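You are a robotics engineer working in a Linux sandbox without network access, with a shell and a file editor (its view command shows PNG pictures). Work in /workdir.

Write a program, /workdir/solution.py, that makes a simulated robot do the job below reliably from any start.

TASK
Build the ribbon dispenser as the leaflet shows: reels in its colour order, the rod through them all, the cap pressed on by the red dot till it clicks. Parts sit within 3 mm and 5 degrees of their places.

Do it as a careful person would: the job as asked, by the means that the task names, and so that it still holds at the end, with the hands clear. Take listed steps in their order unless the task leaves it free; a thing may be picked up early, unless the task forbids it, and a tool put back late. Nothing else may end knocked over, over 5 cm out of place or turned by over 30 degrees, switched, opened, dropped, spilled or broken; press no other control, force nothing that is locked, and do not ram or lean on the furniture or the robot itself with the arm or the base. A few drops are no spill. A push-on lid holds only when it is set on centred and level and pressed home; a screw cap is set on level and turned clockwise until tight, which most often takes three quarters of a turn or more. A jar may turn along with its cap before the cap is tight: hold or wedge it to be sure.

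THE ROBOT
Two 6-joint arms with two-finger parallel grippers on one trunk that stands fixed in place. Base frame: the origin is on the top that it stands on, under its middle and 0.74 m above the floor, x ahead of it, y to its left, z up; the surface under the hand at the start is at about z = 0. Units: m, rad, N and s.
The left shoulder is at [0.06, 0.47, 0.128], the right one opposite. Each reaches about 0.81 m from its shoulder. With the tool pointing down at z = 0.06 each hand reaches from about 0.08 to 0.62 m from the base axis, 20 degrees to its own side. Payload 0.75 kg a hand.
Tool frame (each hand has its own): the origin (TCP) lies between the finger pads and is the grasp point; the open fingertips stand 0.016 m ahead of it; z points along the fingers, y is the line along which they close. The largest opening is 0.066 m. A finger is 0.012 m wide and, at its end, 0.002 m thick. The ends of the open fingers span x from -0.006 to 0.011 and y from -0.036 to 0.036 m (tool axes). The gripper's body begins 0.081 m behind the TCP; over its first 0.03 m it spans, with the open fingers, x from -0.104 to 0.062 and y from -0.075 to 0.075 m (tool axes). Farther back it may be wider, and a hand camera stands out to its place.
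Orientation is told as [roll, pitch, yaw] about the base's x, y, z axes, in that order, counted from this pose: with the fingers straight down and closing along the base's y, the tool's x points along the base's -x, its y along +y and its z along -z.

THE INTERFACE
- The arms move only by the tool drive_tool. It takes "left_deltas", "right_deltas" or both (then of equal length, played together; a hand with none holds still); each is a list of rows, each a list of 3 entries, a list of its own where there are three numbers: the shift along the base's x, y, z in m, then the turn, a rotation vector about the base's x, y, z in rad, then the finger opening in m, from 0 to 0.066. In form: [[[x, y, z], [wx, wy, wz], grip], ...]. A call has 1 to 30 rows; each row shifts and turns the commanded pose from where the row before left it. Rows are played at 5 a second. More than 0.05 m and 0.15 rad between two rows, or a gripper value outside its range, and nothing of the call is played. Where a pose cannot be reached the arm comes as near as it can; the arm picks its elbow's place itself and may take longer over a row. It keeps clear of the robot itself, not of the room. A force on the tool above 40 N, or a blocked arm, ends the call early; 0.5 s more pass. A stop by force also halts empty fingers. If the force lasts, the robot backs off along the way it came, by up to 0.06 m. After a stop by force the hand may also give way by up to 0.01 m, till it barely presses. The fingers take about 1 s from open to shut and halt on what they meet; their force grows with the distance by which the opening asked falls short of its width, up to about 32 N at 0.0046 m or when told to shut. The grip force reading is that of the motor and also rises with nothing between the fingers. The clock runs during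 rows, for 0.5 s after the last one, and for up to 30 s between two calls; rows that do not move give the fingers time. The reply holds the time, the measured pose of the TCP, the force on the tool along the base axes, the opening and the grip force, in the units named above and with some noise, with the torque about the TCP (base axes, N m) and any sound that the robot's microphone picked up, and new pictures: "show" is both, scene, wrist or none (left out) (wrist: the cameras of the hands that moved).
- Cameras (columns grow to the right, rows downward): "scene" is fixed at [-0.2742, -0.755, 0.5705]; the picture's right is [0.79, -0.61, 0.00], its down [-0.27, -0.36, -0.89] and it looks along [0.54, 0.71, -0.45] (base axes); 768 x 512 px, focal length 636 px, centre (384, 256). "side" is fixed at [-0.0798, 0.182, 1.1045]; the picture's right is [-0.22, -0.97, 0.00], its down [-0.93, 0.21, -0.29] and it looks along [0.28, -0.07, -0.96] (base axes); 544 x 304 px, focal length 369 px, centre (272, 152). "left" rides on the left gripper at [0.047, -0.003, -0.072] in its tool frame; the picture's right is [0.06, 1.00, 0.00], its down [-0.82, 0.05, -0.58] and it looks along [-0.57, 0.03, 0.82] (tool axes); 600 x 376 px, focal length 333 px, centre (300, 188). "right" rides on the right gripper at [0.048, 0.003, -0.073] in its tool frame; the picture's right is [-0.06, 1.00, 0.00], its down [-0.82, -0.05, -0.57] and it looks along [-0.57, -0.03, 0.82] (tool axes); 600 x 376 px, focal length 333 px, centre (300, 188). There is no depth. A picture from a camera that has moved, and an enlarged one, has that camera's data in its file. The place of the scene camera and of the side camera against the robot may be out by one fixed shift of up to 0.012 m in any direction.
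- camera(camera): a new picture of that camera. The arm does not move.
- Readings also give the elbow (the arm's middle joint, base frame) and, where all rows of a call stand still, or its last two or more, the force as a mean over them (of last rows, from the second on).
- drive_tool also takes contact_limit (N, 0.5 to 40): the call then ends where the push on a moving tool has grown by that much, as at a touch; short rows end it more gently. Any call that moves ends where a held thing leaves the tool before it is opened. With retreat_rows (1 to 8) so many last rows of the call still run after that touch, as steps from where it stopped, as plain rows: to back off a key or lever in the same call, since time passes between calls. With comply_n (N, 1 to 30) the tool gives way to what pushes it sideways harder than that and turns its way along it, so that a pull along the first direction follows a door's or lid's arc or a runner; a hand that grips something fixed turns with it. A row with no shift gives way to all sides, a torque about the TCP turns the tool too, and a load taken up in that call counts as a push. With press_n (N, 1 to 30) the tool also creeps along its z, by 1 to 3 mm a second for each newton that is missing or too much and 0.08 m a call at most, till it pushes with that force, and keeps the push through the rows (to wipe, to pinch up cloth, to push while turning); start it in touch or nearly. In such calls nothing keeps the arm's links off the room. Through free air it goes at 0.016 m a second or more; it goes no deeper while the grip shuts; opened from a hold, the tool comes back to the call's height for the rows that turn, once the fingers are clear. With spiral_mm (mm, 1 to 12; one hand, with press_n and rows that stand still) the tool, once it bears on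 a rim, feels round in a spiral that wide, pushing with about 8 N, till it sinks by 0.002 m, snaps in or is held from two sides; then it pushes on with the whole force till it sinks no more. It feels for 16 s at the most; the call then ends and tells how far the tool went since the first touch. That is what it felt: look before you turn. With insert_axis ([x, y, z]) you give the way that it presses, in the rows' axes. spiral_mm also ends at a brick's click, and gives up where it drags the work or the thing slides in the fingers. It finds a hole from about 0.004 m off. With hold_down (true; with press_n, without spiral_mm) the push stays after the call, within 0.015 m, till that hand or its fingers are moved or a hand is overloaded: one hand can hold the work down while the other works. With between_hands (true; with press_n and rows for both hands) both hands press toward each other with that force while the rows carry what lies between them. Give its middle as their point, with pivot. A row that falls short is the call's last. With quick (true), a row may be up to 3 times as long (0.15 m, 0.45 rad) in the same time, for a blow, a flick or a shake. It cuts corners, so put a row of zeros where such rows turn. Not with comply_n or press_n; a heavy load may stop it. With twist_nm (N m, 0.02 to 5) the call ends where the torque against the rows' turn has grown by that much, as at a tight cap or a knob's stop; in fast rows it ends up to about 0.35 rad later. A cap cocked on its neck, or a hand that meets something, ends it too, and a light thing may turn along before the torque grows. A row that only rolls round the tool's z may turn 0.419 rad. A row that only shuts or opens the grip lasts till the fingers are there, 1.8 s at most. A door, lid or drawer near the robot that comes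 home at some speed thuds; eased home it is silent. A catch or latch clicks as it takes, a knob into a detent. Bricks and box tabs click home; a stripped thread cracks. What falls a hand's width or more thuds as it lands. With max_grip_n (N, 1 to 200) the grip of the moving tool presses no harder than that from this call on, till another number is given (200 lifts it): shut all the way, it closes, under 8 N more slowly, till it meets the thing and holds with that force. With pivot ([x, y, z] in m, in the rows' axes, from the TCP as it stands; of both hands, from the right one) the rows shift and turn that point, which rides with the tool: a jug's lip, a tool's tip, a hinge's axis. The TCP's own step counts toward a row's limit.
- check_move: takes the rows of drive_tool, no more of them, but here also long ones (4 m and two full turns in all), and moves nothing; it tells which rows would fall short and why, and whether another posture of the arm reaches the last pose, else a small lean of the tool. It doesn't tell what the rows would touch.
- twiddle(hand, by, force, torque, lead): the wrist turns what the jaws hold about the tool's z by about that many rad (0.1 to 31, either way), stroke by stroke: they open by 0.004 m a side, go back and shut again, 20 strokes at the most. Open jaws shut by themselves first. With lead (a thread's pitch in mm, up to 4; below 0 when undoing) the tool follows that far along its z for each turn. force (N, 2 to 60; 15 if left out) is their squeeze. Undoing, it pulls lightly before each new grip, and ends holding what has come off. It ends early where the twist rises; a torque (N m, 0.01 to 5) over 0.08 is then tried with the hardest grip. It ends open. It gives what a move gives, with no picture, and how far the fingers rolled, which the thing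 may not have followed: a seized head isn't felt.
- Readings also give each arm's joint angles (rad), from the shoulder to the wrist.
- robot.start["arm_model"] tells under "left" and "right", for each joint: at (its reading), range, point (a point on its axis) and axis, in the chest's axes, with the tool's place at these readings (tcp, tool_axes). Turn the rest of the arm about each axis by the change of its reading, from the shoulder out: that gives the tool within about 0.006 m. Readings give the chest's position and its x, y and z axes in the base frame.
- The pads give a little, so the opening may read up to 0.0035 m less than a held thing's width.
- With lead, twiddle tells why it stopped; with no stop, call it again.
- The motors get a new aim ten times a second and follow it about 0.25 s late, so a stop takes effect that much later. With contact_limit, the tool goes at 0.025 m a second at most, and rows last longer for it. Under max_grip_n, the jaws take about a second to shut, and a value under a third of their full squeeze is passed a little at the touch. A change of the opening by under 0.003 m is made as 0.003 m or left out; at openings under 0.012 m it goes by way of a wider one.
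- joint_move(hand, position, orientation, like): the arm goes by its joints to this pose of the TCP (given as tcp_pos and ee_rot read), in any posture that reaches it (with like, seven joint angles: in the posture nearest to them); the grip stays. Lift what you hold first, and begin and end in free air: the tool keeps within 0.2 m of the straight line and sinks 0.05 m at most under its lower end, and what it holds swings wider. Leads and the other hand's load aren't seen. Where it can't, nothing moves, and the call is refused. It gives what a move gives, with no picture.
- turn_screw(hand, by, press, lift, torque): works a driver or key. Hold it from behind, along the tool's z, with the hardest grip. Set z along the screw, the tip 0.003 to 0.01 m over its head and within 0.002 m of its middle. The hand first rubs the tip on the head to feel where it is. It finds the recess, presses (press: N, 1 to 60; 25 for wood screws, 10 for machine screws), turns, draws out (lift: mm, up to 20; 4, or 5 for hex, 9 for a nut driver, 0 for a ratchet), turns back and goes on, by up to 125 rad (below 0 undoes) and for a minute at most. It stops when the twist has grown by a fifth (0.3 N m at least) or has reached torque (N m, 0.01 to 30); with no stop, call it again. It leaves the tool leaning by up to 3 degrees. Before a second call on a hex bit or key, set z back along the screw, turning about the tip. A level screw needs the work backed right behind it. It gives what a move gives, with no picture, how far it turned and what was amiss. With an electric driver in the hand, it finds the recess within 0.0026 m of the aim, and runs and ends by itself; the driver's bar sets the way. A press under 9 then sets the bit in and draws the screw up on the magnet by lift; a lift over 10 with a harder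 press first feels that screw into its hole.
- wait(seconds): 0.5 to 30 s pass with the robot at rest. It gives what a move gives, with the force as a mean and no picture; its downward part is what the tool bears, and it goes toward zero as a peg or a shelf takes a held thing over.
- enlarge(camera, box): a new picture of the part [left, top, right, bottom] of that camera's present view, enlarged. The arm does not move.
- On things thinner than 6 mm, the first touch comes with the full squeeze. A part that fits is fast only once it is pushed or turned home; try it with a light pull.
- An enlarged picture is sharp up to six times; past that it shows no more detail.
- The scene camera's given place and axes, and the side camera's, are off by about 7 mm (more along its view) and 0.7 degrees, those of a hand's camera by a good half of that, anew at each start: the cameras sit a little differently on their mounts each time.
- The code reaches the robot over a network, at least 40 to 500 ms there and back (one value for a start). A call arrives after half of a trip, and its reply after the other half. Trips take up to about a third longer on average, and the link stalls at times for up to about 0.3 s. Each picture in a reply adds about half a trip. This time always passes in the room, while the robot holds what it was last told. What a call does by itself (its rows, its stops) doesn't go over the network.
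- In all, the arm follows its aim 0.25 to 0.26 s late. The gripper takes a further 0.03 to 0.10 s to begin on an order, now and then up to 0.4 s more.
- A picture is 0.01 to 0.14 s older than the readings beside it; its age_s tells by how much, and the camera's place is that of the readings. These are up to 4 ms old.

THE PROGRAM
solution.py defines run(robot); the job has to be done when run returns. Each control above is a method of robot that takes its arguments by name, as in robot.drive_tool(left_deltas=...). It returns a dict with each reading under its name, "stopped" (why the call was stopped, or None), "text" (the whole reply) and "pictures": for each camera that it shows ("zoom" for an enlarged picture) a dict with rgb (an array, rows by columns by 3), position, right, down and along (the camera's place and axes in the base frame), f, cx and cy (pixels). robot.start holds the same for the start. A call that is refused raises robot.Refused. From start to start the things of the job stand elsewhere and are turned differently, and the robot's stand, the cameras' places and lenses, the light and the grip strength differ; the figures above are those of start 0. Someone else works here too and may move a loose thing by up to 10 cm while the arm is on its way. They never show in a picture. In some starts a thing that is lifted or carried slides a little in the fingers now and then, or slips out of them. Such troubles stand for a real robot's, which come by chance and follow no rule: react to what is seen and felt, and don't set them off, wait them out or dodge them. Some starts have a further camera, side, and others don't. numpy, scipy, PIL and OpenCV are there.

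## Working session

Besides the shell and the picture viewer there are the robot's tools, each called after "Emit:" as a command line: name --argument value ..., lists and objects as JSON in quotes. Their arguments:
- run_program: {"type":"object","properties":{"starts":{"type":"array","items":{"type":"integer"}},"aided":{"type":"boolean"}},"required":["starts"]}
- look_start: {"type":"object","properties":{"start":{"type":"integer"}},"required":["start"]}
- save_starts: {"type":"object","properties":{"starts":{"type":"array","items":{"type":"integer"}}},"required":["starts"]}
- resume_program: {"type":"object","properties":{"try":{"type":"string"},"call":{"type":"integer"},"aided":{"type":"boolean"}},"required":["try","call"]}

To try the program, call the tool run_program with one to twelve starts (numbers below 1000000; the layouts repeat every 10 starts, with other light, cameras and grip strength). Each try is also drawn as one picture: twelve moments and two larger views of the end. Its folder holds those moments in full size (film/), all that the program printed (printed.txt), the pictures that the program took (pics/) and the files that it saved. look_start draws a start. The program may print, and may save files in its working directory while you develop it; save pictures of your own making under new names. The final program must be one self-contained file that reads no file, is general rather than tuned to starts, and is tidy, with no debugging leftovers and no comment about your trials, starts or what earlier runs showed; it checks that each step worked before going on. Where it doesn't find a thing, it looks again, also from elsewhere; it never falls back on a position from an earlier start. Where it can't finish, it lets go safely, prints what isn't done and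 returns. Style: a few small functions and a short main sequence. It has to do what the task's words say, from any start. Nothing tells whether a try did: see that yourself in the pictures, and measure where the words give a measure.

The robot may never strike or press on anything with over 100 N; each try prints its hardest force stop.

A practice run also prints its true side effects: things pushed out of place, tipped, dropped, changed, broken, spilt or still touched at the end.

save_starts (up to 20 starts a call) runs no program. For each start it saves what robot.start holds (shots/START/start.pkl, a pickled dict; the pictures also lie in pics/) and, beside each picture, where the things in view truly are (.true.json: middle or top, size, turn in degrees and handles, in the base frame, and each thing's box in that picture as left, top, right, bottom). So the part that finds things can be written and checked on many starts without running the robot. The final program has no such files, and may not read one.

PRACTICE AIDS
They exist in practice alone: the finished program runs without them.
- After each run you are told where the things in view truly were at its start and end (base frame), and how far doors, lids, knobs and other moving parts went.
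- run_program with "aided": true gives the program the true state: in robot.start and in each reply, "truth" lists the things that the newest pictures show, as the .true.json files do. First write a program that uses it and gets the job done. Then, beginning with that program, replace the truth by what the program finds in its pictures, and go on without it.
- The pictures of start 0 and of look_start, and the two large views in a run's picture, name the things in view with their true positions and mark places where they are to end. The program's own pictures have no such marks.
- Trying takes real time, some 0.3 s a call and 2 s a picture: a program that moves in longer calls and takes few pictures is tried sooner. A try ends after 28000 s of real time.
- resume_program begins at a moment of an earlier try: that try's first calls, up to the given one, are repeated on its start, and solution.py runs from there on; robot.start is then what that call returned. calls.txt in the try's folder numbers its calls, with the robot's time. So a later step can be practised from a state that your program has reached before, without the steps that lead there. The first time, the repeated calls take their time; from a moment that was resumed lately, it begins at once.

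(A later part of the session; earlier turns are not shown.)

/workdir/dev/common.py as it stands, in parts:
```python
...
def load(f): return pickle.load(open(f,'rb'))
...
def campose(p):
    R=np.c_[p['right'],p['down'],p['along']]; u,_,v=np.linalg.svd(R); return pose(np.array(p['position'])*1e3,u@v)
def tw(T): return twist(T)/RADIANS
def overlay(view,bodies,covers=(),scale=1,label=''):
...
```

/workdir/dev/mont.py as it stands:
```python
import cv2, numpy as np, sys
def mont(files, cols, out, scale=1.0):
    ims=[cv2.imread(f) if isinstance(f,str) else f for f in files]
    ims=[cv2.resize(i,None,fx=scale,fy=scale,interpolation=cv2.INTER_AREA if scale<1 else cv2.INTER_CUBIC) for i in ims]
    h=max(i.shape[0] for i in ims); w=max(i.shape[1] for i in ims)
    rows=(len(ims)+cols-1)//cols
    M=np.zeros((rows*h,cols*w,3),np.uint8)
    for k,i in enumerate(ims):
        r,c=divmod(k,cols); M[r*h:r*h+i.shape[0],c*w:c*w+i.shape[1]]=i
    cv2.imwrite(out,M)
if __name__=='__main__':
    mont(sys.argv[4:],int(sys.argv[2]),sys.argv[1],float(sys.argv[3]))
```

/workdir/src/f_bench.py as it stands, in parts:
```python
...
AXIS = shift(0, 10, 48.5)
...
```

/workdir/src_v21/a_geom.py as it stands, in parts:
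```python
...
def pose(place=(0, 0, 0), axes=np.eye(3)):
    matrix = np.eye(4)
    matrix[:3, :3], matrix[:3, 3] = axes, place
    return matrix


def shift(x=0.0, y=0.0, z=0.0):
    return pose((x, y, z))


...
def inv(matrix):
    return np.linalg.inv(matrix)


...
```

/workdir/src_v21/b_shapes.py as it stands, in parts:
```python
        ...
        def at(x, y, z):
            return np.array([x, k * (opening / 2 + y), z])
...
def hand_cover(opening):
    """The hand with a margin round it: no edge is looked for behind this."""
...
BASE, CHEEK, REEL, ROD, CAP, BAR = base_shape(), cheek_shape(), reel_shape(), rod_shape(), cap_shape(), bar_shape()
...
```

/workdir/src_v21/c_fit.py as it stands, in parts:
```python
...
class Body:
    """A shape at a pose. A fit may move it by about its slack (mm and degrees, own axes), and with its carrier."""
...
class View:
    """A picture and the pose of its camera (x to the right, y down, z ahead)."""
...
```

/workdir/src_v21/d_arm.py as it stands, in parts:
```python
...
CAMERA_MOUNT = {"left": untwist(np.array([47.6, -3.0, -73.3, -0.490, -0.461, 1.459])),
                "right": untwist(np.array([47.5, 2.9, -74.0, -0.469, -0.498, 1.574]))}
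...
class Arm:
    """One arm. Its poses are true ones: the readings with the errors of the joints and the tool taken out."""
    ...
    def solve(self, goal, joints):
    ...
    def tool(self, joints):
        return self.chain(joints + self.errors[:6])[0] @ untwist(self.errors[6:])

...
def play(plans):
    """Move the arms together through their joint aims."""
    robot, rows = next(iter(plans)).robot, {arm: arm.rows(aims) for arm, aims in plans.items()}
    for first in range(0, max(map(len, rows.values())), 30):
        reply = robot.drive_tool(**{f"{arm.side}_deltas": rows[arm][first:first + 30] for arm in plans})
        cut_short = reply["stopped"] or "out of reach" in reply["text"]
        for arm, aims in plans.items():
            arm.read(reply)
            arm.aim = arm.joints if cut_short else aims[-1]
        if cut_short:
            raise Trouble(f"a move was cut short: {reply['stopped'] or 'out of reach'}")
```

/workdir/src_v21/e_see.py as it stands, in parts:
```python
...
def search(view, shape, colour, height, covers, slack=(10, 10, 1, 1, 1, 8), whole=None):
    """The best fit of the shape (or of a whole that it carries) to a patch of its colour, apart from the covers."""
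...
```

View /workdir/dev/m1.png

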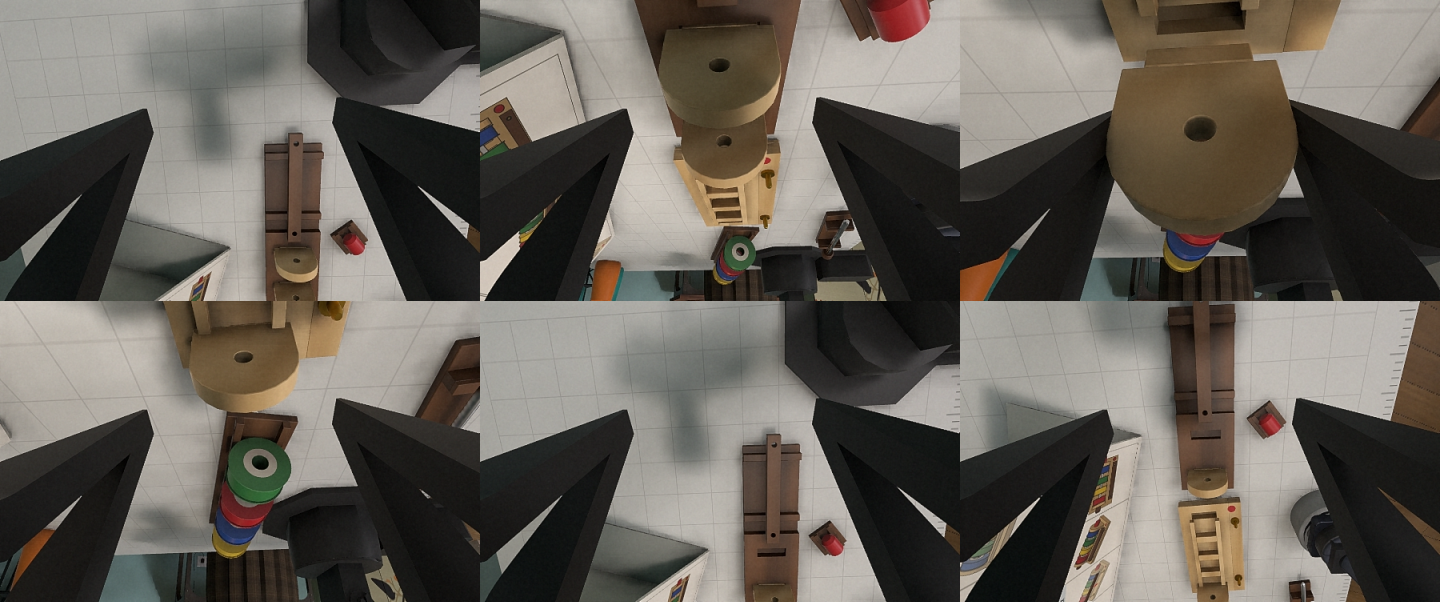

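```bash
cd /workdir/dev && cat > t1.py <<'EOF'
from common import *
import json
def pic(run,n,side):
    j=json.load(open(f'/workdir/runs/{run}/pics/{n}_{side}.json')); j['rgb']=cv2.imread(f'/workdir/runs/{run}/pics/{n}_{side}.png')[...,::-1].copy()
    return View(j,campose(j))
if __name__=='__main__':
  st=load('/workdir/runs/029_start106/state1.pkl'); A=st['arms']['right']
  arm=Arm.__new__(Arm); arm.__dict__.update(A)
  ims=[]
  for n in ('070','074'):
    v=pic('027_start106',n,'right')
    told=v.pose@inv(CAMERA_MOUNT['right']); q=arm.solve(told,arm.joints); at=arm.tool(q); v.pose=at@arm.eye
    base=st['bench']['base']; covers=[Body(hand_cover(66),at),Body(BASE,base),Body(CHEEK,base@AXIS@shift(-80))]
    b=search(v,CHEEK,'pale',49,covers)
    print(n,b and (b.match,b.seen,tw(b.pose)))
    ims.append(overlay(v,[b] if b else [],covers,1.2))
  mont(ims,2,'m1.png')
EOF
python3 t1.py; cd ../runs/027_start102/pics; python3 /workdir/dev/mont.py /workdir/dev/m2.png 3 0.8 066_right.png 074_right.png 091_right.png 096_right.png 101_right.png 110_right.png; sed -n '55,98p' ../calls.txt | tr '\n' ';' | sed 's/drive_tool/d/g'
```

```text
070 None
074 (np.float64(0.9368483928575042), np.float64(31.83434405591109), array([385.57,  93.48,  49.39,   0.42,   0.7 , -31.3 ]))
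55 123.9 s d;56 124.4 s camera;57 127.4 s d;58 129.4 s d;59 132.0 s d;60 134.0 s d;61 135.8 s d;62 139.3 s d;63 143.7 s d;64 146.1 s d;65 148.0 s d;66 150.0 s d;67 152.1 s d;68 154.0 s d;69 154.5 s camera;70 158.6 s d;71 160.1 s d;72 162.1 s d;73 162.6 s camera;74 165.3 s d;75 166.9 s d;76 168.9 s d;77 169.4 s camera;78 172.1 s d;79 173.7 s d;80 175.7 s d;81 176.1 s camera;82 180.3 s d;83 181.9 s d;84 183.9 s d;85 184.4 s camera;86 188.7 s d;87 190.2 s d;88 194.7 s d;89 196.8 s d;90 198.9 s d;91 200.8 s d;92 203.5 s d;93 206.1 s d;94 209.8 s d;95 211.8 s d;96 213.8 s d;97 215.8 s d;98 217.8 s d;
```

View /workdir/dev/m2.png

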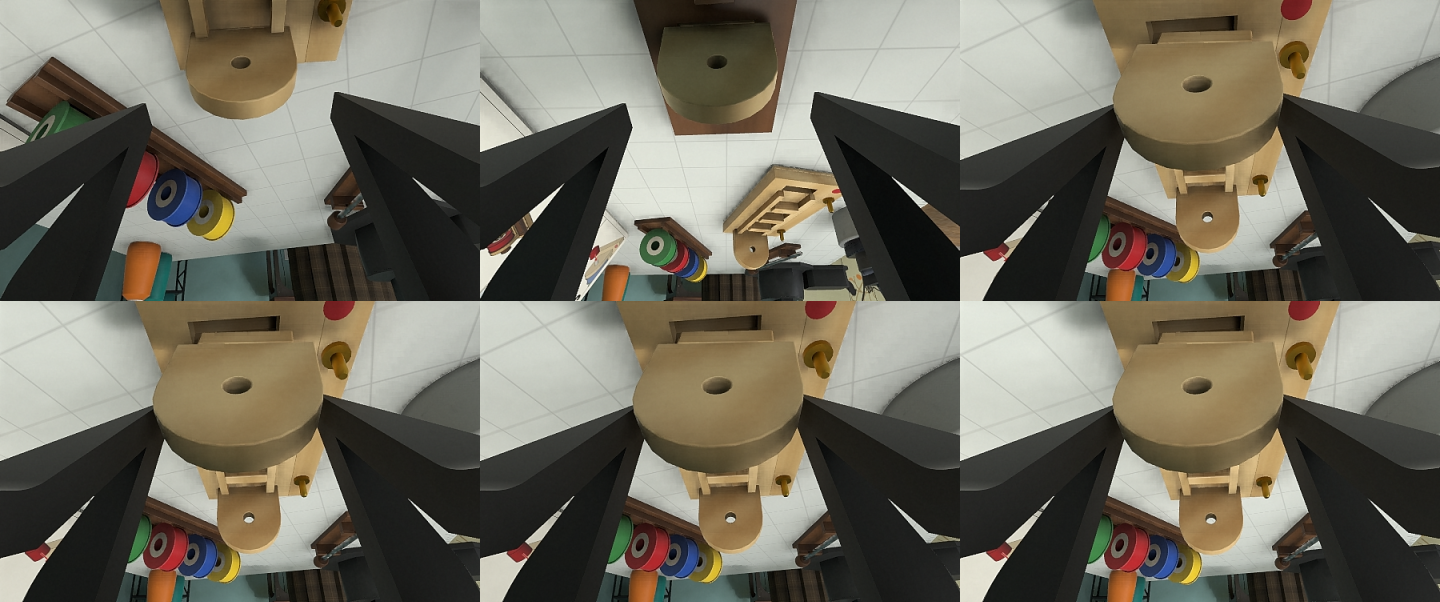

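```bash
cd /workdir; ls; wc -l src/*.py; cat dev/build.sh; cat src/a_geom.py src/d_arm.py
```

```text
dev
pics
runs
shots
solution.py
src
src_v14
src_v18
src_v19
src_v20
src_v21
start0
  146 src/a_geom.py
   97 src/b_shapes.py
  134 src/c_fit.py
  142 src/d_arm.py
   75 src/e_see.py
  169 src/f_bench.py
  520 src/g_job.py
 1283 total
#!/bin/bash
cd /workdir; cat src/[a-y]_*.py > solution.py
if [ "$1" != final ]; then cat dev/z_debug.py >> solution.py
else sed -i -E '/^\s*((for view in views|if [^:]*): )?(say|note)\(/d' solution.py; grep -nE '\b(say|note|tw)\(' solution.py; fi
python3 -c "import ast;ast.parse(open('solution.py').read())" && wc -l solution.py
import itertools
from contextlib import suppress
from dataclasses import dataclass

import cv2
import numpy as np
from scipy.spatial import ConvexHull
from scipy.spatial.transform import Rotation

X, Y, Z = np.eye(3)
RADIANS = np.r_[1, 1, 1, np.radians([1, 1, 1])]


# ---------------------------------------------------------------- poses (4 x 4, millimetres)

def pose(place=(0, 0, 0), axes=np.eye(3)):
    matrix = np.eye(4)
    matrix[:3, :3], matrix[:3, 3] = axes, place
    return matrix


def shift(x=0.0, y=0.0, z=0.0):
    return pose((x, y, z))


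def spin(vector):
    return cv2.Rodrigues(np.asarray(vector, float))[0]


def turn(axis, degrees):
    return pose(axes=spin(np.radians(degrees) * axis))


def inv(matrix):
    return np.linalg.inv(matrix)


def carry(matrix, points):
    return np.asarray(points, float) @ matrix[:3, :3].T + matrix[:3, 3]


def unit(vector):
    return vector / np.maximum(np.linalg.norm(vector, axis=-1, keepdims=True), 1e-12)


def twist(matrix):
    """A pose as a shift and a rotation vector."""
    return np.r_[matrix[:3, 3], Rotation.from_matrix(matrix[:3, :3]).as_rotvec()]


def untwist(step):
    return pose(step[:3], spin(step[3:]))


def way(start, end):
    """The shift and the rotation vector, both along the robot's axes, that lead from one pose to another."""
    return np.r_[end[:3, 3] - start[:3, 3], Rotation.from_matrix(end[:3, :3] @ start[:3, :3].T).as_rotvec()]


def moved(start, step):
    return pose(start[:3, 3] + step[:3], spin(step[3:]) @ start[:3, :3])


def gap(a, b):
    """The distance and the angle in degrees between two poses."""
    step = twist(inv(a) @ b)
    return np.linalg.norm(step[:3]), np.degrees(np.linalg.norm(step[3:]))


def around(at, xs=(0,), ys=(0,), zs=(0,), pitches=(0,), frame=None):
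    """The pose, and a grid of poses round it along the axes of the frame (its own, if none is given)."""
    frame = at if frame is None else frame
    return [at] + [frame @ shift(x, y, z) @ turn(Y, pitch) @ inv(frame) @ at
                   for x, y, z, pitch in itertools.product(xs, ys, zs, pitches)]


def heading(matrix):
    return np.degrees(np.arctan2(matrix[1, 0], matrix[0, 0]))


# ---------------------------------------------------------------- shapes

class Shape:
    """Convex solids, which hide what is behind them, and points along the edges that pictures show."""

    def __init__(self):
        self.solids, self.corners, self.dots = [], [], np.zeros((0, 14))

    def edge(self, a, b, face, other, smooth=False):
        count = max(1, round(np.linalg.norm(b - a) / 1.5))
        along = a + np.outer((np.arange(count) + 0.5) / count, b - a)
        rest = np.tile(np.r_[unit(b - a), face, other, smooth, np.linalg.norm(b - a) / count], (count, 1))
        self.dots = np.vstack([self.dots, np.hstack([along, rest])])

    def solid(self, points, edges=True, standing=False):
        hull = ConvexHull(points)
        self.solids.append(np.unique(hull.equations.round(6), axis=0))
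        self.corners.append(hull.points[hull.vertices])
        for i, j in itertools.product(range(len(hull.simplices)), range(3)):
            face, other = hull.equations[[i, hull.neighbors[i, j]], :3]
            on_ground = standing and min(face[2], other[2]) < -0.99
            if edges and i < hull.neighbors[i, j] and face @ other < 0.9999 and not on_ground:
                self.edge(*hull.points[np.delete(hull.simplices[i], j)], face, other, face @ other > 0.85)
        return self

    def box(self, xs, ys, zs, standing=True, edges=True):
        return self.solid(np.array(list(itertools.product(xs, ys, zs)), float), edges, standing)

    def lathe(self, centre, axis, profile, standing=False):
        return self.solid(np.vstack([ring(np.add(centre, at * axis), axis, r) for at, r in profile]), True, standing)

    def outline(self, points, face):
        points = np.asarray(points, float)
        for a, b in zip(points, np.roll(points, 1, axis=0)):
            self.edge(a, b, face, face)
        return self

    def add(self, other, at):
        axes = at[:3, :3].T
        for planes in other.solids:
            self.solids.append(np.c_[planes[:, :3] @ axes, planes[:, 3] - planes[:, :3] @ axes @ at[:3, 3]])
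        self.corners += [carry(at, corners) for corners in other.corners]
        directions = other.dots[:, 3:12] @ np.kron(np.eye(3), axes)
        self.dots = np.vstack([self.dots, np.c_[carry(at, other.dots[:, :3]), directions, other.dots[:, 12:]]])
        return self


def ring(centre, axis, radius, count=40):
    angles = np.arange(count) * 2 * np.pi / count
    return centre + radius * (np.outer(np.cos(angles), np.roll(axis, 1)) + np.outer(np.sin(angles), np.roll(axis, 2)))


def hidden(eye, points, bodies):
    """Which of the points lie in or behind one of the bodies, seen from the eye."""
    result = np.zeros(len(points), bool)
    for body in bodies:
        back = inv(body.pose)
        start, ends = carry(back, eye), carry(back, points)
        for planes in body.shape.solids:
            a = planes[:, :3] @ start + planes[:, 3] + 0.05
            b = ends @ planes[:, :3].T + planes[:, 3] + 0.05
            cross = a / np.where(np.abs(a - b) < 1e-9, 1e-9, a - b)
            enter = np.where(a > b, cross, 0).max(axis=1)
            leave = np.where(a <= b, cross, 1).min(axis=1)
            result |= (0 < enter) & (enter < np.minimum(leave, 1))
    return result


# ---------------------------------------------------------------- the arms

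OPEN = 66.0
JOINTS = [0, 1, 3, 4, 5, 6]
DEAD_BAND = np.array([3, 17, 7.5, 1.3, 3.2, 1.5]) / 1000
CAMERA_MOUNT = {"left": untwist(np.array([47.6, -3.0, -73.3, -0.490, -0.461, 1.459])),
                "right": untwist(np.array([47.5, 2.9, -74.0, -0.469, -0.498, 1.574]))}


class Trouble(Exception):
    """A step did not work."""


class Arm:
    """One arm. Its poses are true ones: the readings with the errors of the joints and the tool taken out."""

    def __init__(self, robot, side):
        self.robot, self.side = robot, side
        model, chest = robot.start["arm_model"][side], 1000 * np.array(robot.start["chest position"])
        self.pivots, self.axes = 1000 * np.array(model["point"])[JOINTS] + chest, unit(np.array(model["axis"])[JOINTS])
        self.zero, self.limits = np.array(model["at"])[JOINTS], np.array(model["range"])[JOINTS]
        self.home = pose(1000 * np.array(model["tcp"]) + chest,
                         Rotation.from_matrix(np.transpose(model["tool_axes"])).as_matrix())
        self.errors, self.sag, self.band = np.zeros(12), np.zeros(6), DEAD_BAND.copy()
        self.grip, self.eye, self.mounted, self.clicked = OPEN, CAMERA_MOUNT[side], False, False
        self.read(robot.start)
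        self.aim = self.joints

    def chain(self, joints):
        """The tool's pose at these joint angles, and how it moves with each of them."""
        frame, pivots, axes = np.eye(4), [], []
        for pivot, axis, angle in zip(self.pivots, self.axes, joints - self.zero):
            pivots.append(carry(frame, pivot))
            axes.append(frame[:3, :3] @ axis)
            frame = frame @ pose(pivot, spin(angle * axis)) @ pose(-pivot)
        tool = frame @ self.home
        return tool, np.vstack([np.cross(axes, tool[:3, 3] - pivots).T, np.transpose(axes)])

    def solve(self, goal, joints):
        for _ in range(20):
            tool, slopes = self.chain(joints)
            step = np.linalg.solve(slopes, way(tool, goal))
            joints = joints + step / max(1, np.abs(step).max() / 0.3)
            if np.abs(step).max() < 1e-4:
                return joints
        raise Trouble(f"the {self.side} arm does not reach far enough")

    def read(self, reply):
        axes = Rotation.from_euler("xyz", reply[f"{self.side}_ee_rot"]).as_matrix() @ np.diag([-1, 1, -1])
        told = pose(1000 * np.array(reply[f"{self.side}_tcp_pos"]), axes)
        self.joints = self.solve(told, np.array(reply[f"{self.side}_joint angles"])[JOINTS])
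        self.opening, self.force = 1000 * reply[f"{self.side}_opening"], np.array(reply[f"{self.side}_force"])
        self.clicked |= any(sound in str(reply.get("heard")) for sound in ("snap", "click"))

    def tool(self, joints):
        return self.chain(joints + self.errors[:6])[0] @ untwist(self.errors[6:])

    @property
    def at(self):
        return self.tool(self.joints)

    def path(self, goals, pace=25):
        """The joint readings, row by row, along straight lines through these poses."""
        start, path = self.at, [self.joints]
        for goal in goals:
            step = way(start, goal)
            count = int(max(np.linalg.norm(step[:3]), 250 * np.linalg.norm(step[3:])) / pace) + 1
            for share in np.arange(1, count + 1) / count:
                tool = moved(start, share * step) @ inv(untwist(self.errors[6:]))
                path.append(self.solve(tool, path[-1] + self.errors[:6]) - self.errors[:6])
            start = goal
        if np.any(path[1:] < self.limits[:, 0] + 0.02) or np.any(path[1:] > self.limits[:, 1] - 0.02):
            raise Trouble(f"a joint of the {self.side} arm is at its end")

    def rows(self, aims, whole=False):
        tools, rows = [self.chain(aim)[0] for aim in (self.aim, *aims)], []
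        for start, end in zip(tools, tools[1:]):
            step = way(start, end) * [0.001, 0.001, 0.001, 1, 1, 1]
            count = 1 if whole else int(max(np.linalg.norm(step[:3]) / 0.049, np.linalg.norm(step[3:]) / 0.149)) + 1
            rows += [[(step[:3] / count).tolist(), (step[3:] / count).tolist(), self.grip / 1000]] * count
        return rows

    def reaches(self, *goals):
        try:
            rows = self.rows([self.path(goals[:count + 1])[-1] + self.sag for count in range(len(goals))], whole=True)
        except Trouble:
            return False
        text = self.robot.check_move(**{f"{self.side}_deltas": rows})["text"]
        if "would fall short" in text: say("   unreachable", text[:300].replace("\n", " "))
        return "would fall short" not in text

    def move(self, *goals, pace=25, free=True):
        """Go through the poses. Each joint's aim leads by its dead band; in free air, sag and band are learnt."""
        path = self.path(goals, pace)
        steps = np.diff(path, axis=0)
        senses = np.sign(steps) * (np.abs(steps) > 0.0005)
        aims = list(path[1:] + senses * self.band)
        play({self: np.array([path[0] + senses[0] * self.band, *aims, aims[-1], aims[-1], path[-1]]) + self.sag})
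        if free:
            miss = np.clip((path[-1] - self.joints) * np.abs(senses[-1]), -0.025, 0.025)
            far = np.abs(path[-1] - path[0]).max() > 0.1
            self.sag = self.sag + (0.8 if far else 0.5) * miss
            self.band = np.clip(self.band + 0.1 * senses[-1] * miss * (not far), 0.6 * DEAD_BAND, 1.6 * DEAD_BAND)

    def settle(self, *goals, within=1.2, pace=25):
        """Go through the poses and end close to the last one, unless something is in the way."""
        sag = self.sag
        self.move(*goals, pace=pace)
        for _ in range(7):
            distance, angle = gap(self.at, goals[-1])
            if self.force[2] > 16 and distance > 2:
                self.sag = sag
                raise Trouble(f"the {self.side} hand met something")
            if max(distance, 2 * angle) < within:
                break
            self.move(goals[-1])

    def relax(self):
        play({self: [self.joints + self.sag] * 3})

    def fingers(self, opening):
        self.grip = opening
        play({self: [self.aim] * 3})

    def look(self):
        return View(self.robot.camera(camera=self.side)["pictures"][self.side], self.at @ self.eye)


def play(plans):
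    """Move the arms together through their joint aims."""
    robot, rows = next(iter(plans)).robot, {arm: arm.rows(aims) for arm, aims in plans.items()}
    for first in range(0, max(map(len, rows.values())), 30):
        reply = robot.drive_tool(**{f"{arm.side}_deltas": rows[arm][first:first + 30] for arm in plans})
        cut_short = reply["stopped"] or "out of reach" in reply["text"]
        for arm, aims in plans.items():
            arm.read(reply)
            arm.aim = arm.joints if cut_short else aims[-1]
        if cut_short:
            raise Trouble(f"a move was cut short: {reply['stopped'] or 'out of reach'}")
```

```bash
cd /workdir; cat src/g_job.py
```

```text
# ---------------------------------------------------------------- getting about

def tool_pose(place, yaw=0.0, lean=0.0):
    """Fingers down, leaning away from the camera; at yaw 0 the camera looks along x."""
    return pose(place) @ turn(Z, yaw + 180) @ turn(X, 180) @ turn(Y, -lean)


def hold_pose(arm, place, lean):
    """The tool on a part: the fingers close across the rod's line, and the camera is on the arm's own side."""
    return tool_pose(place, 180 if arm.side == "right" else 0, lean)


def lookout(arm, x, y, lean):
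    """A pose high on the arm's own side, from which its camera looks down and toward the other side."""
    side = 1 if arm.side == "left" else -1
    return tool_pose((x, side * y, 290), -90 * side, lean)


def raised(at, height=135):
    return shift(z=max(0, height - at[2, 3])) @ at


def travel(arm, goal, height=135):
    """Go up, across and down to the goal, or straight there if it is close."""
    if gap(arm.at, goal)[0] > 25:
        arm.move(raised(arm.at, height), raised(goal, height))
    arm.settle(goal, within=2.5)


def park(arm):
    if gap(arm.at, lookout(arm, 250, 440, 0))[0] > 40:
        travel(arm, lookout(arm, 250, 440, 0))


# ---------------------------------------------------------------- looking for things

MIDDLE, OUTER, INNER, NEAR = (180, 260, -10), (240, 380, -22), (240, 250, -22), (70, 270, -22)
LOOKOUTS = [MIDDLE, INNER, NEAR, OUTER, (290, 200, -12), (110, 160, -15)]
POSTS = {"right": ((-110, 10), 210, 205, (210, 204, 197, 190)), "left": ((-45, -39), 200, 170, (45, 35, 25, 15, 5, -5))}
MAST = (-50, 0)
RESTS = {ROD: (ROD_REST, shift(-85.5, 0, 24)), BAR: (BOARD, shift(65, 0, 24))}


def mount_camera(arm, view):
    """Find where the camera sits on the hand, from the open fingers in its picture."""
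    guesses = around(arm.at, (-6, -2, 2, 6), (-6, -2, 2, 6), (-5, 5), frame=view.pose)
    fingers = max((fitted([view], finger_shape(arm.opening), guess, (), (4, 4, 5, 0.4, 0.4, 0.4)) for guess in guesses),
                  key=merit)
    note("mount", view, [fingers], ())
    if fingers.match > 0.85:
        arm.eye, arm.mounted = inv(fingers.pose) @ view.pose, True
        view.pose = arm.at @ arm.eye


def find_base(bench, arm):
    """Find the base, then see it from two more sides, which also shows the errors of this arm."""
    bench.lost = True
    for place in LOOKOUTS:
        travel(arm, lookout(arm, *place))
        view = arm.look()
        if not arm.mounted:
            mount_camera(arm, view)
        covers = bench.covers(but=[BASE, *bench.placed()])
        base = search(view, BASE, "pale", 0, covers, (10, 10, 8, 4, 4, 8), bench.assembly())
        note("base", view, [base] if base else [], covers)
        if arm.mounted and base and base.match > 0.8 and base.seen > 200:
            bench.learn(arm, base)
            for x, lean in ((170, 5), (110, 25)):
                travel(arm, bench.base @ hold_pose(arm, (x if arm is bench.right else -x, 10, 150), lean))
                bench.sight(arm, slack=5)
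            bench.lost = False
            return
    raise Trouble("the base is not found")


def on_rest(view, part, rest, covers):
    """The part, fitted where it would lie on this rest, either way round."""
    guesses = [rest.pose @ turn(Z, yaw) @ RESTS[part.shape][1] for yaw in (0, 180)]
    return max((fitted([view], part.shape, guess, covers, (3, 1.5, 0.3, 1, 0.2, 1)) for guess in guesses), key=merit)


def facing_right(at):
    return at @ turn(Z, 180) if at[1, 0] > 0 else at


def recognise(bench, view, part):
    """The pose of a loose part, if the picture shows it."""
    covers = bench.covers(but=[part])
    if part.shape in RESTS:
        rest = search(view, RESTS[part.shape][0], "dark", 0, covers)
        note("rest", view, [rest] if rest else [], covers)
        body = on_rest(view, part, rest, covers) if rest and rest.match > 0.8 else None
    else:
        body = search(view, part.shape, part.colour, part.heights[0], covers)
    note(part.name, view, [body] if body else [], covers)
    if not body or body.match < 0.7 or body.seen < 25:
        return None
    return body.pose if part is bench.rod else facing_right(body.pose)


def find(bench, arm, part):
    """Look from one place after another for the part, and for others like it."""
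    first = NEAR if part in (bench.rod, bench.cap) else OUTER
    for place in sorted(LOOKOUTS, key=lambda place: place != first):
        travel(arm, lookout(arm, *place))
        view = arm.look()
        for other in bench.parts:
            if other.shape is part.shape and bench.where(other) is None:
                other.pose = recognise(bench, view, other)
        if part.pose is not None:
            return
    raise Trouble(f"the {part.name} is not found")


def look_closely(bench, arm, part):
    """The pose of the loose part under the hand, or None if it is not there."""
    view, covers, steps, slack = arm.look(), bench.covers(but=[part]), (-10, -5, 0, 5, 10), (5, 5, 3, 1, 1, 4)
    if part is bench.rod:
        rest = best_fit([view], ROD_REST, around(part.pose @ inv(RESTS[ROD][1]), steps, steps), bench.covers(), slack)
        note("pick rest", view, [rest], bench.covers())
        body = on_rest(view, part, rest, covers)
    else:
        yaws = (0, -30, 30, -60, 60, 90) if part is bench.cap else (0,)
        guesses = [guess for yaw in yaws for guess in around(facing_right(part.pose @ turn(Z, yaw)), steps, steps,
                                                             np.subtract(part.heights, part.pose[2, 3]))]
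        body = best_fit([view], part.shape, guesses, covers, slack)
    note(f"pick {part.name} {tw(inv(part.pose) @ body.pose).round(1)} z {body.pose[2, 3]:.1f}", view, [body], covers)
    return body.pose if body.match > 0.7 else None


def post_helper(bench, arm):
    """Have this hand's camera watch from aside: the far end of a long part is hard to judge from the hand on it."""
    target, distance, height, yaws = POSTS[arm.side]
    for yaw in yaws if bench.helper is None else ():
        goal = bench.base @ shift(*target) @ turn(Z, yaw) @ tool_pose((-distance, 0, height), 0, 10)
        if np.linalg.norm(goal[:2, 3] - MAST) > 130 and arm.reaches(goal):
            travel(arm, goal)
            say("helper", arm.side, yaw, goal[:3, 3])
            bench.helper = arm
            return


# ---------------------------------------------------------------- handling

NUDGES = [(0, 0), (0, 0), (0.7, 0), (-0.7, 0), (0, 0.7), (0, -0.7), (1.4, 0), (-1.4, 0)]


def choose_hold(bench, arm, part):
    """The tool's pose on the part and in the room, such that the arm reaches both the part and its seat."""
    for margin, (place, lean, roll) in itertools.product((10, 4, 0), part.holds):
        hold = hold_pose(arm, place, lean)
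        grasp, seat = part.pose @ turn(X, roll) @ hold, bench.base @ part.seat
        ends = [pose(reach * unit((at[:3, 3] - arm.pivots[0]) * [1, 1, 0])) @ at
                for at in (grasp, seat @ shift(*part.clear) @ hold, seat @ hold) for reach in (-margin, margin)]
        if arm.reaches(raised(grasp @ shift(z=-60)), grasp @ shift(z=-60), *ends):
            say("hold", place, lean, roll, "margin", margin)
            return hold, grasp
    raise Trouble(f"the {part.name} is out of reach")


def approach(bench, arm, part):
    """Bring the open hand over the part, until a close look shows it where it was thought to be."""
    arm.grip = OPEN
    for _ in range(5):
        if part.pose is None:
            find(bench, arm, part)
        hold, grasp = choose_hold(bench, arm, part)
        travel(arm, grasp @ shift(z=-60))
        expected, part.pose = part.pose, look_closely(bench, arm, part)
        if part.pose is not None and np.all(np.less(gap(expected @ hold, part.pose @ hold), (8, 5))):
            return hold, part.pose @ inv(expected) @ grasp
    raise Trouble(f"the {part.name} is not where it was seen")


def grasp_at(arm, grasp, width):
    arm.grip = min(OPEN, width + 20)
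    arm.settle(grasp @ shift(z=-40), within=1.5)
    arm.settle(grasp, pace=12)
    arm.fingers(0)
    say("grip", arm.opening, tw(inv(grasp) @ arm.at))
    if not width - 7 < arm.opening < width + 3:
        raise Trouble("the fingers did not get hold")


def pick(bench, arm, part):
    hold, grasp = approach(bench, arm, part)
    grasp_at(arm, grasp, part.width)
    part.hand, part.in_hand, part.taken = arm, inv(hold), (arm.joints, hold)
    arm.move(shift(z=15) @ arm.at, shift(z=15) @ arm.at @ shift(z=-40), pace=8, free=False)


def back_off(arm, opening):
    arm.fingers(opening)
    arm.move(arm.at @ shift(z=-60), pace=15, free=False)
    arm.grip = OPEN


def let_go(bench, part, opening):
    arm = part.hand
    part.on_base, part.hand = inv(bench.base) @ bench.where(part), None
    back_off(arm, opening)


def put_back(part):
    """Set the held part down where it was taken from."""
    arm, (joints, hold) = part.hand, part.taken
    goal = shift(z=3) @ arm.tool(joints) @ pose(inv(hold)[:3, 3] - part.in_hand[:3, 3])
    travel(arm, shift(z=15) @ goal @ shift(z=-40))
    arm.settle(shift(z=15) @ goal)
    arm.move(goal, pace=5, free=False)
    part.hand = None
    back_off(arm, min(OPEN, part.width + 20))


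def aim_for(bench, part, offset):
    """The tool's pose at which the held part has this pose, counted from its seat."""
    goal = bench.base @ part.seat @ offset @ inv(part.in_hand)
    if not -14 < np.degrees(np.arcsin(-goal[2, 0])) < 37:
        raise Trouble(f"the {part.name} has turned too far in the fingers")
    return goal


def bring(bench, arm, part):
    """Take the part, unless it is in the hand already, and hold it clear of its seat."""
    if not part.hand:
        pick(bench, arm, part)
    travel(arm, aim_for(bench, part, shift(*part.clear)))
    bench.watch(arm)


def line_up(bench, part, offset, within):
    """Bring the held part to this pose, counted from its seat, and correct by what the cameras see."""
    for _ in range(3):
        part.hand.settle(aim_for(bench, part, offset), within=within, pace=12)
        bench.watch(part.hand)
        miss = bench.off_seat(part) - twist(offset) / RADIANS
        say("line up", part.name, offset[:3, 3], miss, "in hand", tw(part.in_hand))
        if np.abs(miss).max() < 1.3 * within:
            return


def enter(bench, part, outward, mouth, depth, within):
    """Start the held part into its hole, whose mouth it meets this far out from its seat."""
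    arm = part.hand
    for pitch, yaw in NUDGES:
        nudge = shift(-pitch) @ turn(Y, pitch) @ turn(Z, yaw)
        line_up(bench, part, pose((mouth + 3) * outward) @ nudge, within)
        arm.move(aim_for(bench, part, pose((mouth - depth) * outward) @ nudge), pace=3, free=False)
        say("enter", part.name, bench.off_seat(part), arm.force)
        bench.watch(arm)
        say("entered", part.name, bench.off_seat(part), "in hand", tw(part.in_hand))
        if bench.off_seat(part)[:3] @ outward < mouth - 0.4 * depth:
            return
        arm.move(pose(bench.base[:3, :3] @ outward * 4) @ arm.at, free=False)
    raise Trouble(f"the {part.name} does not go in")


def lower(bench, part, height):
    """Push the held part down its hole until it is no higher than this above its seat."""
    for extra in (1.5, 2, 4, 6):
        if bench.off_seat(part)[2] > height:
            part.hand.move(aim_for(bench, part, shift(z=height - extra)), pace=3, free=False)
            say("lower", bench.off_seat(part), part.hand.force)


def slide(bench, rod, end, lift):
    """Push the rod on in short steps, a little high so that its tip stays low. If the base goes along, draw back."""
    for attempt, (pitch, yaw) in enumerate(NUDGES[1:5]):
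        start = bench.off_seat(rod)[0] - 8 * (attempt > 0)
        for x in np.linspace(start, end, int(abs(end - start) / 15) + 2):
            nudge = turn(Y, 0.3 * lift + pitch) @ turn(Z, yaw)
            rod.hand.move(aim_for(bench, rod, shift(x, 0, lift) @ nudge), pace=6)
            say("slide", x, bench.off_seat(rod), rod.hand.force)
            bench.watch(rod.hand)
            say("slid", x, bench.off_seat(rod))
            if bench.off_seat(rod)[0] < x - 5:
                say("TROUBLE snag")
                break
        else:
            return
    raise Trouble("the rod is stuck")


def check_seat(bench, arm, part, along=3.5):
    """Look at a part that was let go; if it is not in its place, it counts as loose again."""
    released = part.on_base
    for distance in (70, 45):
        part.on_base = part.seat
        travel(arm, bench.base @ part.seat @ inv(part.in_hand) @ shift(z=-distance))
        views = bench.watch(arm)
        guesses = [*around(bench.base @ part.seat, zs=(5, 10)), bench.base @ released]
        shown = bench.measure(part, views, guesses, np.maximum(part.play, 3 * np.eye(6)[2]))
        say("placed", part.name, shown, bench.off_seat(part))
        if shown and np.all(np.abs(bench.off_seat(part)) < (along, 2.5, 2.5, 4, 4, 4)):
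            part.on_base = part.seat
            return
    part.pose, part.on_base = bench.where(part) if shown else None, None
    raise Trouble(f"the {part.name} is not in its place")


# ---------------------------------------------------------------- the steps of the leaflet

def fit_cheek(bench, arm, cheek):
    if cheek.on_base is None:
        bring(bench, arm, cheek)
        line_up(bench, cheek, shift(cheek.clear[0] / 2, 0, 22), 2)
        enter(bench, cheek, Z, 10, 7, 0.7)
        lower(bench, cheek, 0.5)
        let_go(bench, cheek, OPEN)
    check_seat(bench, arm, cheek)


def set_reel(bench, arm, reel):
    if reel.on_base is None:
        bring(bench, arm, reel)
        line_up(bench, reel, shift(reel.clear[0] / 2, 0, 22), 2)
        enter(bench, reel, Z, 8, 7, 0.9)
        lower(bench, reel, 0.5)
        let_go(bench, reel, OPEN)
    check_seat(bench, arm, reel)


def start_rod(bench, arm, rod):
    """Thread the rod, held by its shaft, until the fingers are close to the cheek."""
    if rod.on_base is None:
        if not rod.hand:
            pick(bench, arm, rod)
        post_helper(bench, bench.other(arm))
        travel(arm, aim_for(bench, rod, shift(rod.clear[0], 0, 45)), height=100)
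        bench.watch(arm)
        line_up(bench, rod, shift(*rod.clear), 1.5)
        enter(bench, rod, -X, 187, 9, 0.9)
        slide(bench, rod, -14 - inv(rod.in_hand)[0, 3], 1)
        let_go(bench, rod, 30)


def hold_knob(bench, arm, rod):
    hold = hold_pose(arm, KNOB_HOLD, 20)
    post_helper(bench, bench.other(arm))
    travel(arm, bench.where(rod) @ hold @ shift(z=-50), height=100)
    views = bench.watch(arm)
    if not bench.measure(rod, views, around(bench.where(rod), range(-18, 19, 6), pitches=(-2, 0, 2)), rod.play):
        raise Trouble("the rod is not where it was left")
    say("rod", bench.off_seat(rod))
    grasp_at(arm, bench.where(rod) @ hold, 22)
    rod.hand, rod.in_hand, rod.on_base = arm, inv(arm.at) @ bench.where(rod), None


def push_rod(bench, arm, rod):
    """Push the rod by its knob through the far cheek, and keep hold of it."""
    if not rod.hand:
        hold_knob(bench, arm, rod)
    if bench.off_seat(rod)[0] < -23:
        slide(bench, rod, -33, 1)
        enter(bench, rod, -X, 27, 9, 1)
    slide(bench, rod, -0.5, 0)
    bench.helper = None


def squeeze(bench, limit):
    """Both hands bear toward each other along the rod, until the cap clicks or the push has grown to the limit.
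    The last of the way is left to the hand that feels less of its own friction."""
    lines, senses = {bench.left: bench.left.at, bench.right: bench.right.at}, {bench.left: 1, bench.right: -1}
    pushing = list(lines)
    with suppress(Trouble):
        for _ in range(60):
            loads, plans = {arm: np.linalg.norm(arm.force) for arm in pushing}, {}
            pushing = pushing if max(loads.values()) < 22 else [min(loads, key=loads.get)]
            if bench.right.clicked or min(loads.values()) > limit:
                break
            for arm, line in lines.items():
                axis, stray = np.r_[senses[arm] * bench.base[:3, 0], 0, 0, 0], way(arm.at, line)
                step = 1.4 * (arm in pushing) * axis + 0.6 * (stray - (stray @ axis) * axis)
                plans[arm] = [arm.aim + np.linalg.solve(arm.chain(arm.joints)[1], step)] * 2
            play(plans)
            say("press", *(tw(inv(bench.base @ AXIS) @ a.at)[:3] for a in lines), *(a.force @ bench.base[:3, :3] for a in lines), [a.side for a in pushing])
    play({arm: [arm.aim + share * (arm.joints + arm.sag - arm.aim) for share in (0.3, 0.6, 1, 1)] for arm in lines})


def set_on_cap(bench, arm, cap):
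    """Push the cap onto the rod, against the hand that holds the knob, as hard as the two grips hold."""
    if not bench.rod.hand:
        push_rod(bench, bench.left, bench.rod)
    arm.clicked = False
    bring(bench, arm, cap)
    enter(bench, cap, X, 14.5, 7.5, 0.8)
    squeeze(bench, 24)


def back_up(bench, arm, x):
    """Set the tips of the shut fingers on the rod's line, this far along it."""
    for lean in (30, 35, 25, 20):
        tips = AXIS @ hold_pose(arm, (x, 0, -2), lean) @ shift(2.4, 0, -16)
        if arm.reaches(bench.base @ tips @ shift(z=-50), bench.base @ tips):
            break
    say("back up", arm.side, lean)
    travel(arm, bench.base @ tips @ shift(z=-50), height=100)
    bench.watch(arm)
    arm.fingers(0)
    arm.settle(bench.base @ tips, pace=10)


def press_cap(bench, arm, cap):
    """A cap that is too stiff for the grips is pressed home between the fingertips."""
    if cap.on_base is None and not (cap.hand and arm.clicked):
        set_on_cap(bench, arm, cap)
    for part in (part for part in (cap, bench.rod) if part.hand):
        let_go(bench, part, 40)
    bench.rod.on_base = bench.rod.seat
    if not arm.clicked:
        check_seat(bench, arm, cap, along=9)
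        back_up(bench, bench.left, -119)
        back_up(bench, bench.right, 123)
        squeeze(bench, 40)
        for hand in (bench.right, bench.left):
            back_off(hand, 0)
    if not arm.clicked:
        raise Trouble("the cap did not click")
    check_seat(bench, arm, cap)


def lay_bar(bench, arm, bar):
    """The reels leave no room for the fingers further down, so the bar slides the last of the way by itself."""
    post_helper(bench, bench.other(arm))
    if bar.on_base is None:
        bring(bench, arm, bar)
        enter(bench, bar, Z, 14, 6.5, 0.8)
        lower(bench, bar, 8)
        let_go(bench, bar, 21)
    check_seat(bench, arm, bar)


# ---------------------------------------------------------------- carrying on after trouble

def withdraw(bench, part):
    """Draw the held part back along the line of its seat, if it is on that line."""
    offset, outward = bench.off_seat(part)[:3], unit(np.array(part.clear))
    left = (part.clear - offset) @ outward
    if left > 0 and np.linalg.norm(np.cross(offset, outward)) < 15:
        part.hand.move(pose(bench.base[:3, :3] @ outward * left) @ part.hand.at, pace=8, free=False)


def recover(bench, arm, part):
    """Stop pushing, and get the hand and what it holds clear."""
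    for hand in (bench.left, bench.right):
        hand.relax()
    for held in (held for held in bench.parts if held.hand and held.hand.opening < 2.5):
        held.on_base = inv(bench.base) @ bench.where(held) if bench.threaded(held) else None
        held.hand = held.pose = None
    if not part.hand:
        if arm.at[2, 3] < 100:
            back_off(arm, min(OPEN, max(arm.opening, part.width) + 10))
    elif part is bench.rod and inv(part.in_hand)[0, 3] < 0:
        let_go(bench, part, 40)
    elif not (part is bench.cap and arm.clicked):
        withdraw(bench, part)
        if part.shape in (REEL, CAP):
            put_back(part)


def make_room(bench, arm):
    other = bench.other(arm)
    if other is not bench.helper and not bench.threaded(bench.held(other)):
        park(other)


def prepare(bench, arm):
    """Know where the base is (an empty hand has to look for it), and get the idle hand out of the way."""
    if bench.lost or not arm.mounted:
        bench.helper, finder = None, bench.other(arm) if bench.held(arm) else arm
        make_room(bench, finder)
        find_base(bench, finder)
    make_room(bench, arm)


def persist(bench, step, arm, part):
    """Do one step; after trouble, get clear and try again. Tells whether it is done."""
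    for attempt in range(5):
        try:
            if attempt:
                recover(bench, arm, part)
            prepare(bench, arm)
            step(bench, arm, part)
            return True
        except Trouble as trouble:
            say("TROUBLE", part.name, trouble)
            print(f"Trouble with the {part.name}: {trouble}")
    return False


def clear_away(bench):
    """Set down what is still held, and take both hands out of the way."""
    for part in (part for part in bench.parts[::-1] if part.hand):
        with suppress(Trouble):
            recover(bench, part.hand, part)
            if part.hand and (part is bench.cap or bench.threaded(part)):
                let_go(bench, part, 40)
            elif part.hand:
                put_back(part)
    for arm in (bench.left, bench.right):
        with suppress(Trouble):
            if arm.at[2, 3] < 100:
                back_off(arm, min(OPEN, arm.opening + 20))
        with suppress(Trouble):
            park(arm)


def run(robot):
    bench = Bench(robot)
    left, right = bench.left, bench.right
    steps = [*((fit_cheek, right, cheek) for cheek in bench.cheeks),
             *((set_reel, left, reel) for reel in bench.reels[::-1]),
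             (start_rod, left, bench.rod), (push_rod, left, bench.rod),
             (press_cap, right, bench.cap), (lay_bar, right, bench.bar)]
    while steps and persist(bench, *steps[0]):
        steps.pop(0)
    clear_away(bench)
    print("Not done: " + ", ".join(dict.fromkeys(part.name for _, _, part in steps)) if steps else "Done.")
```

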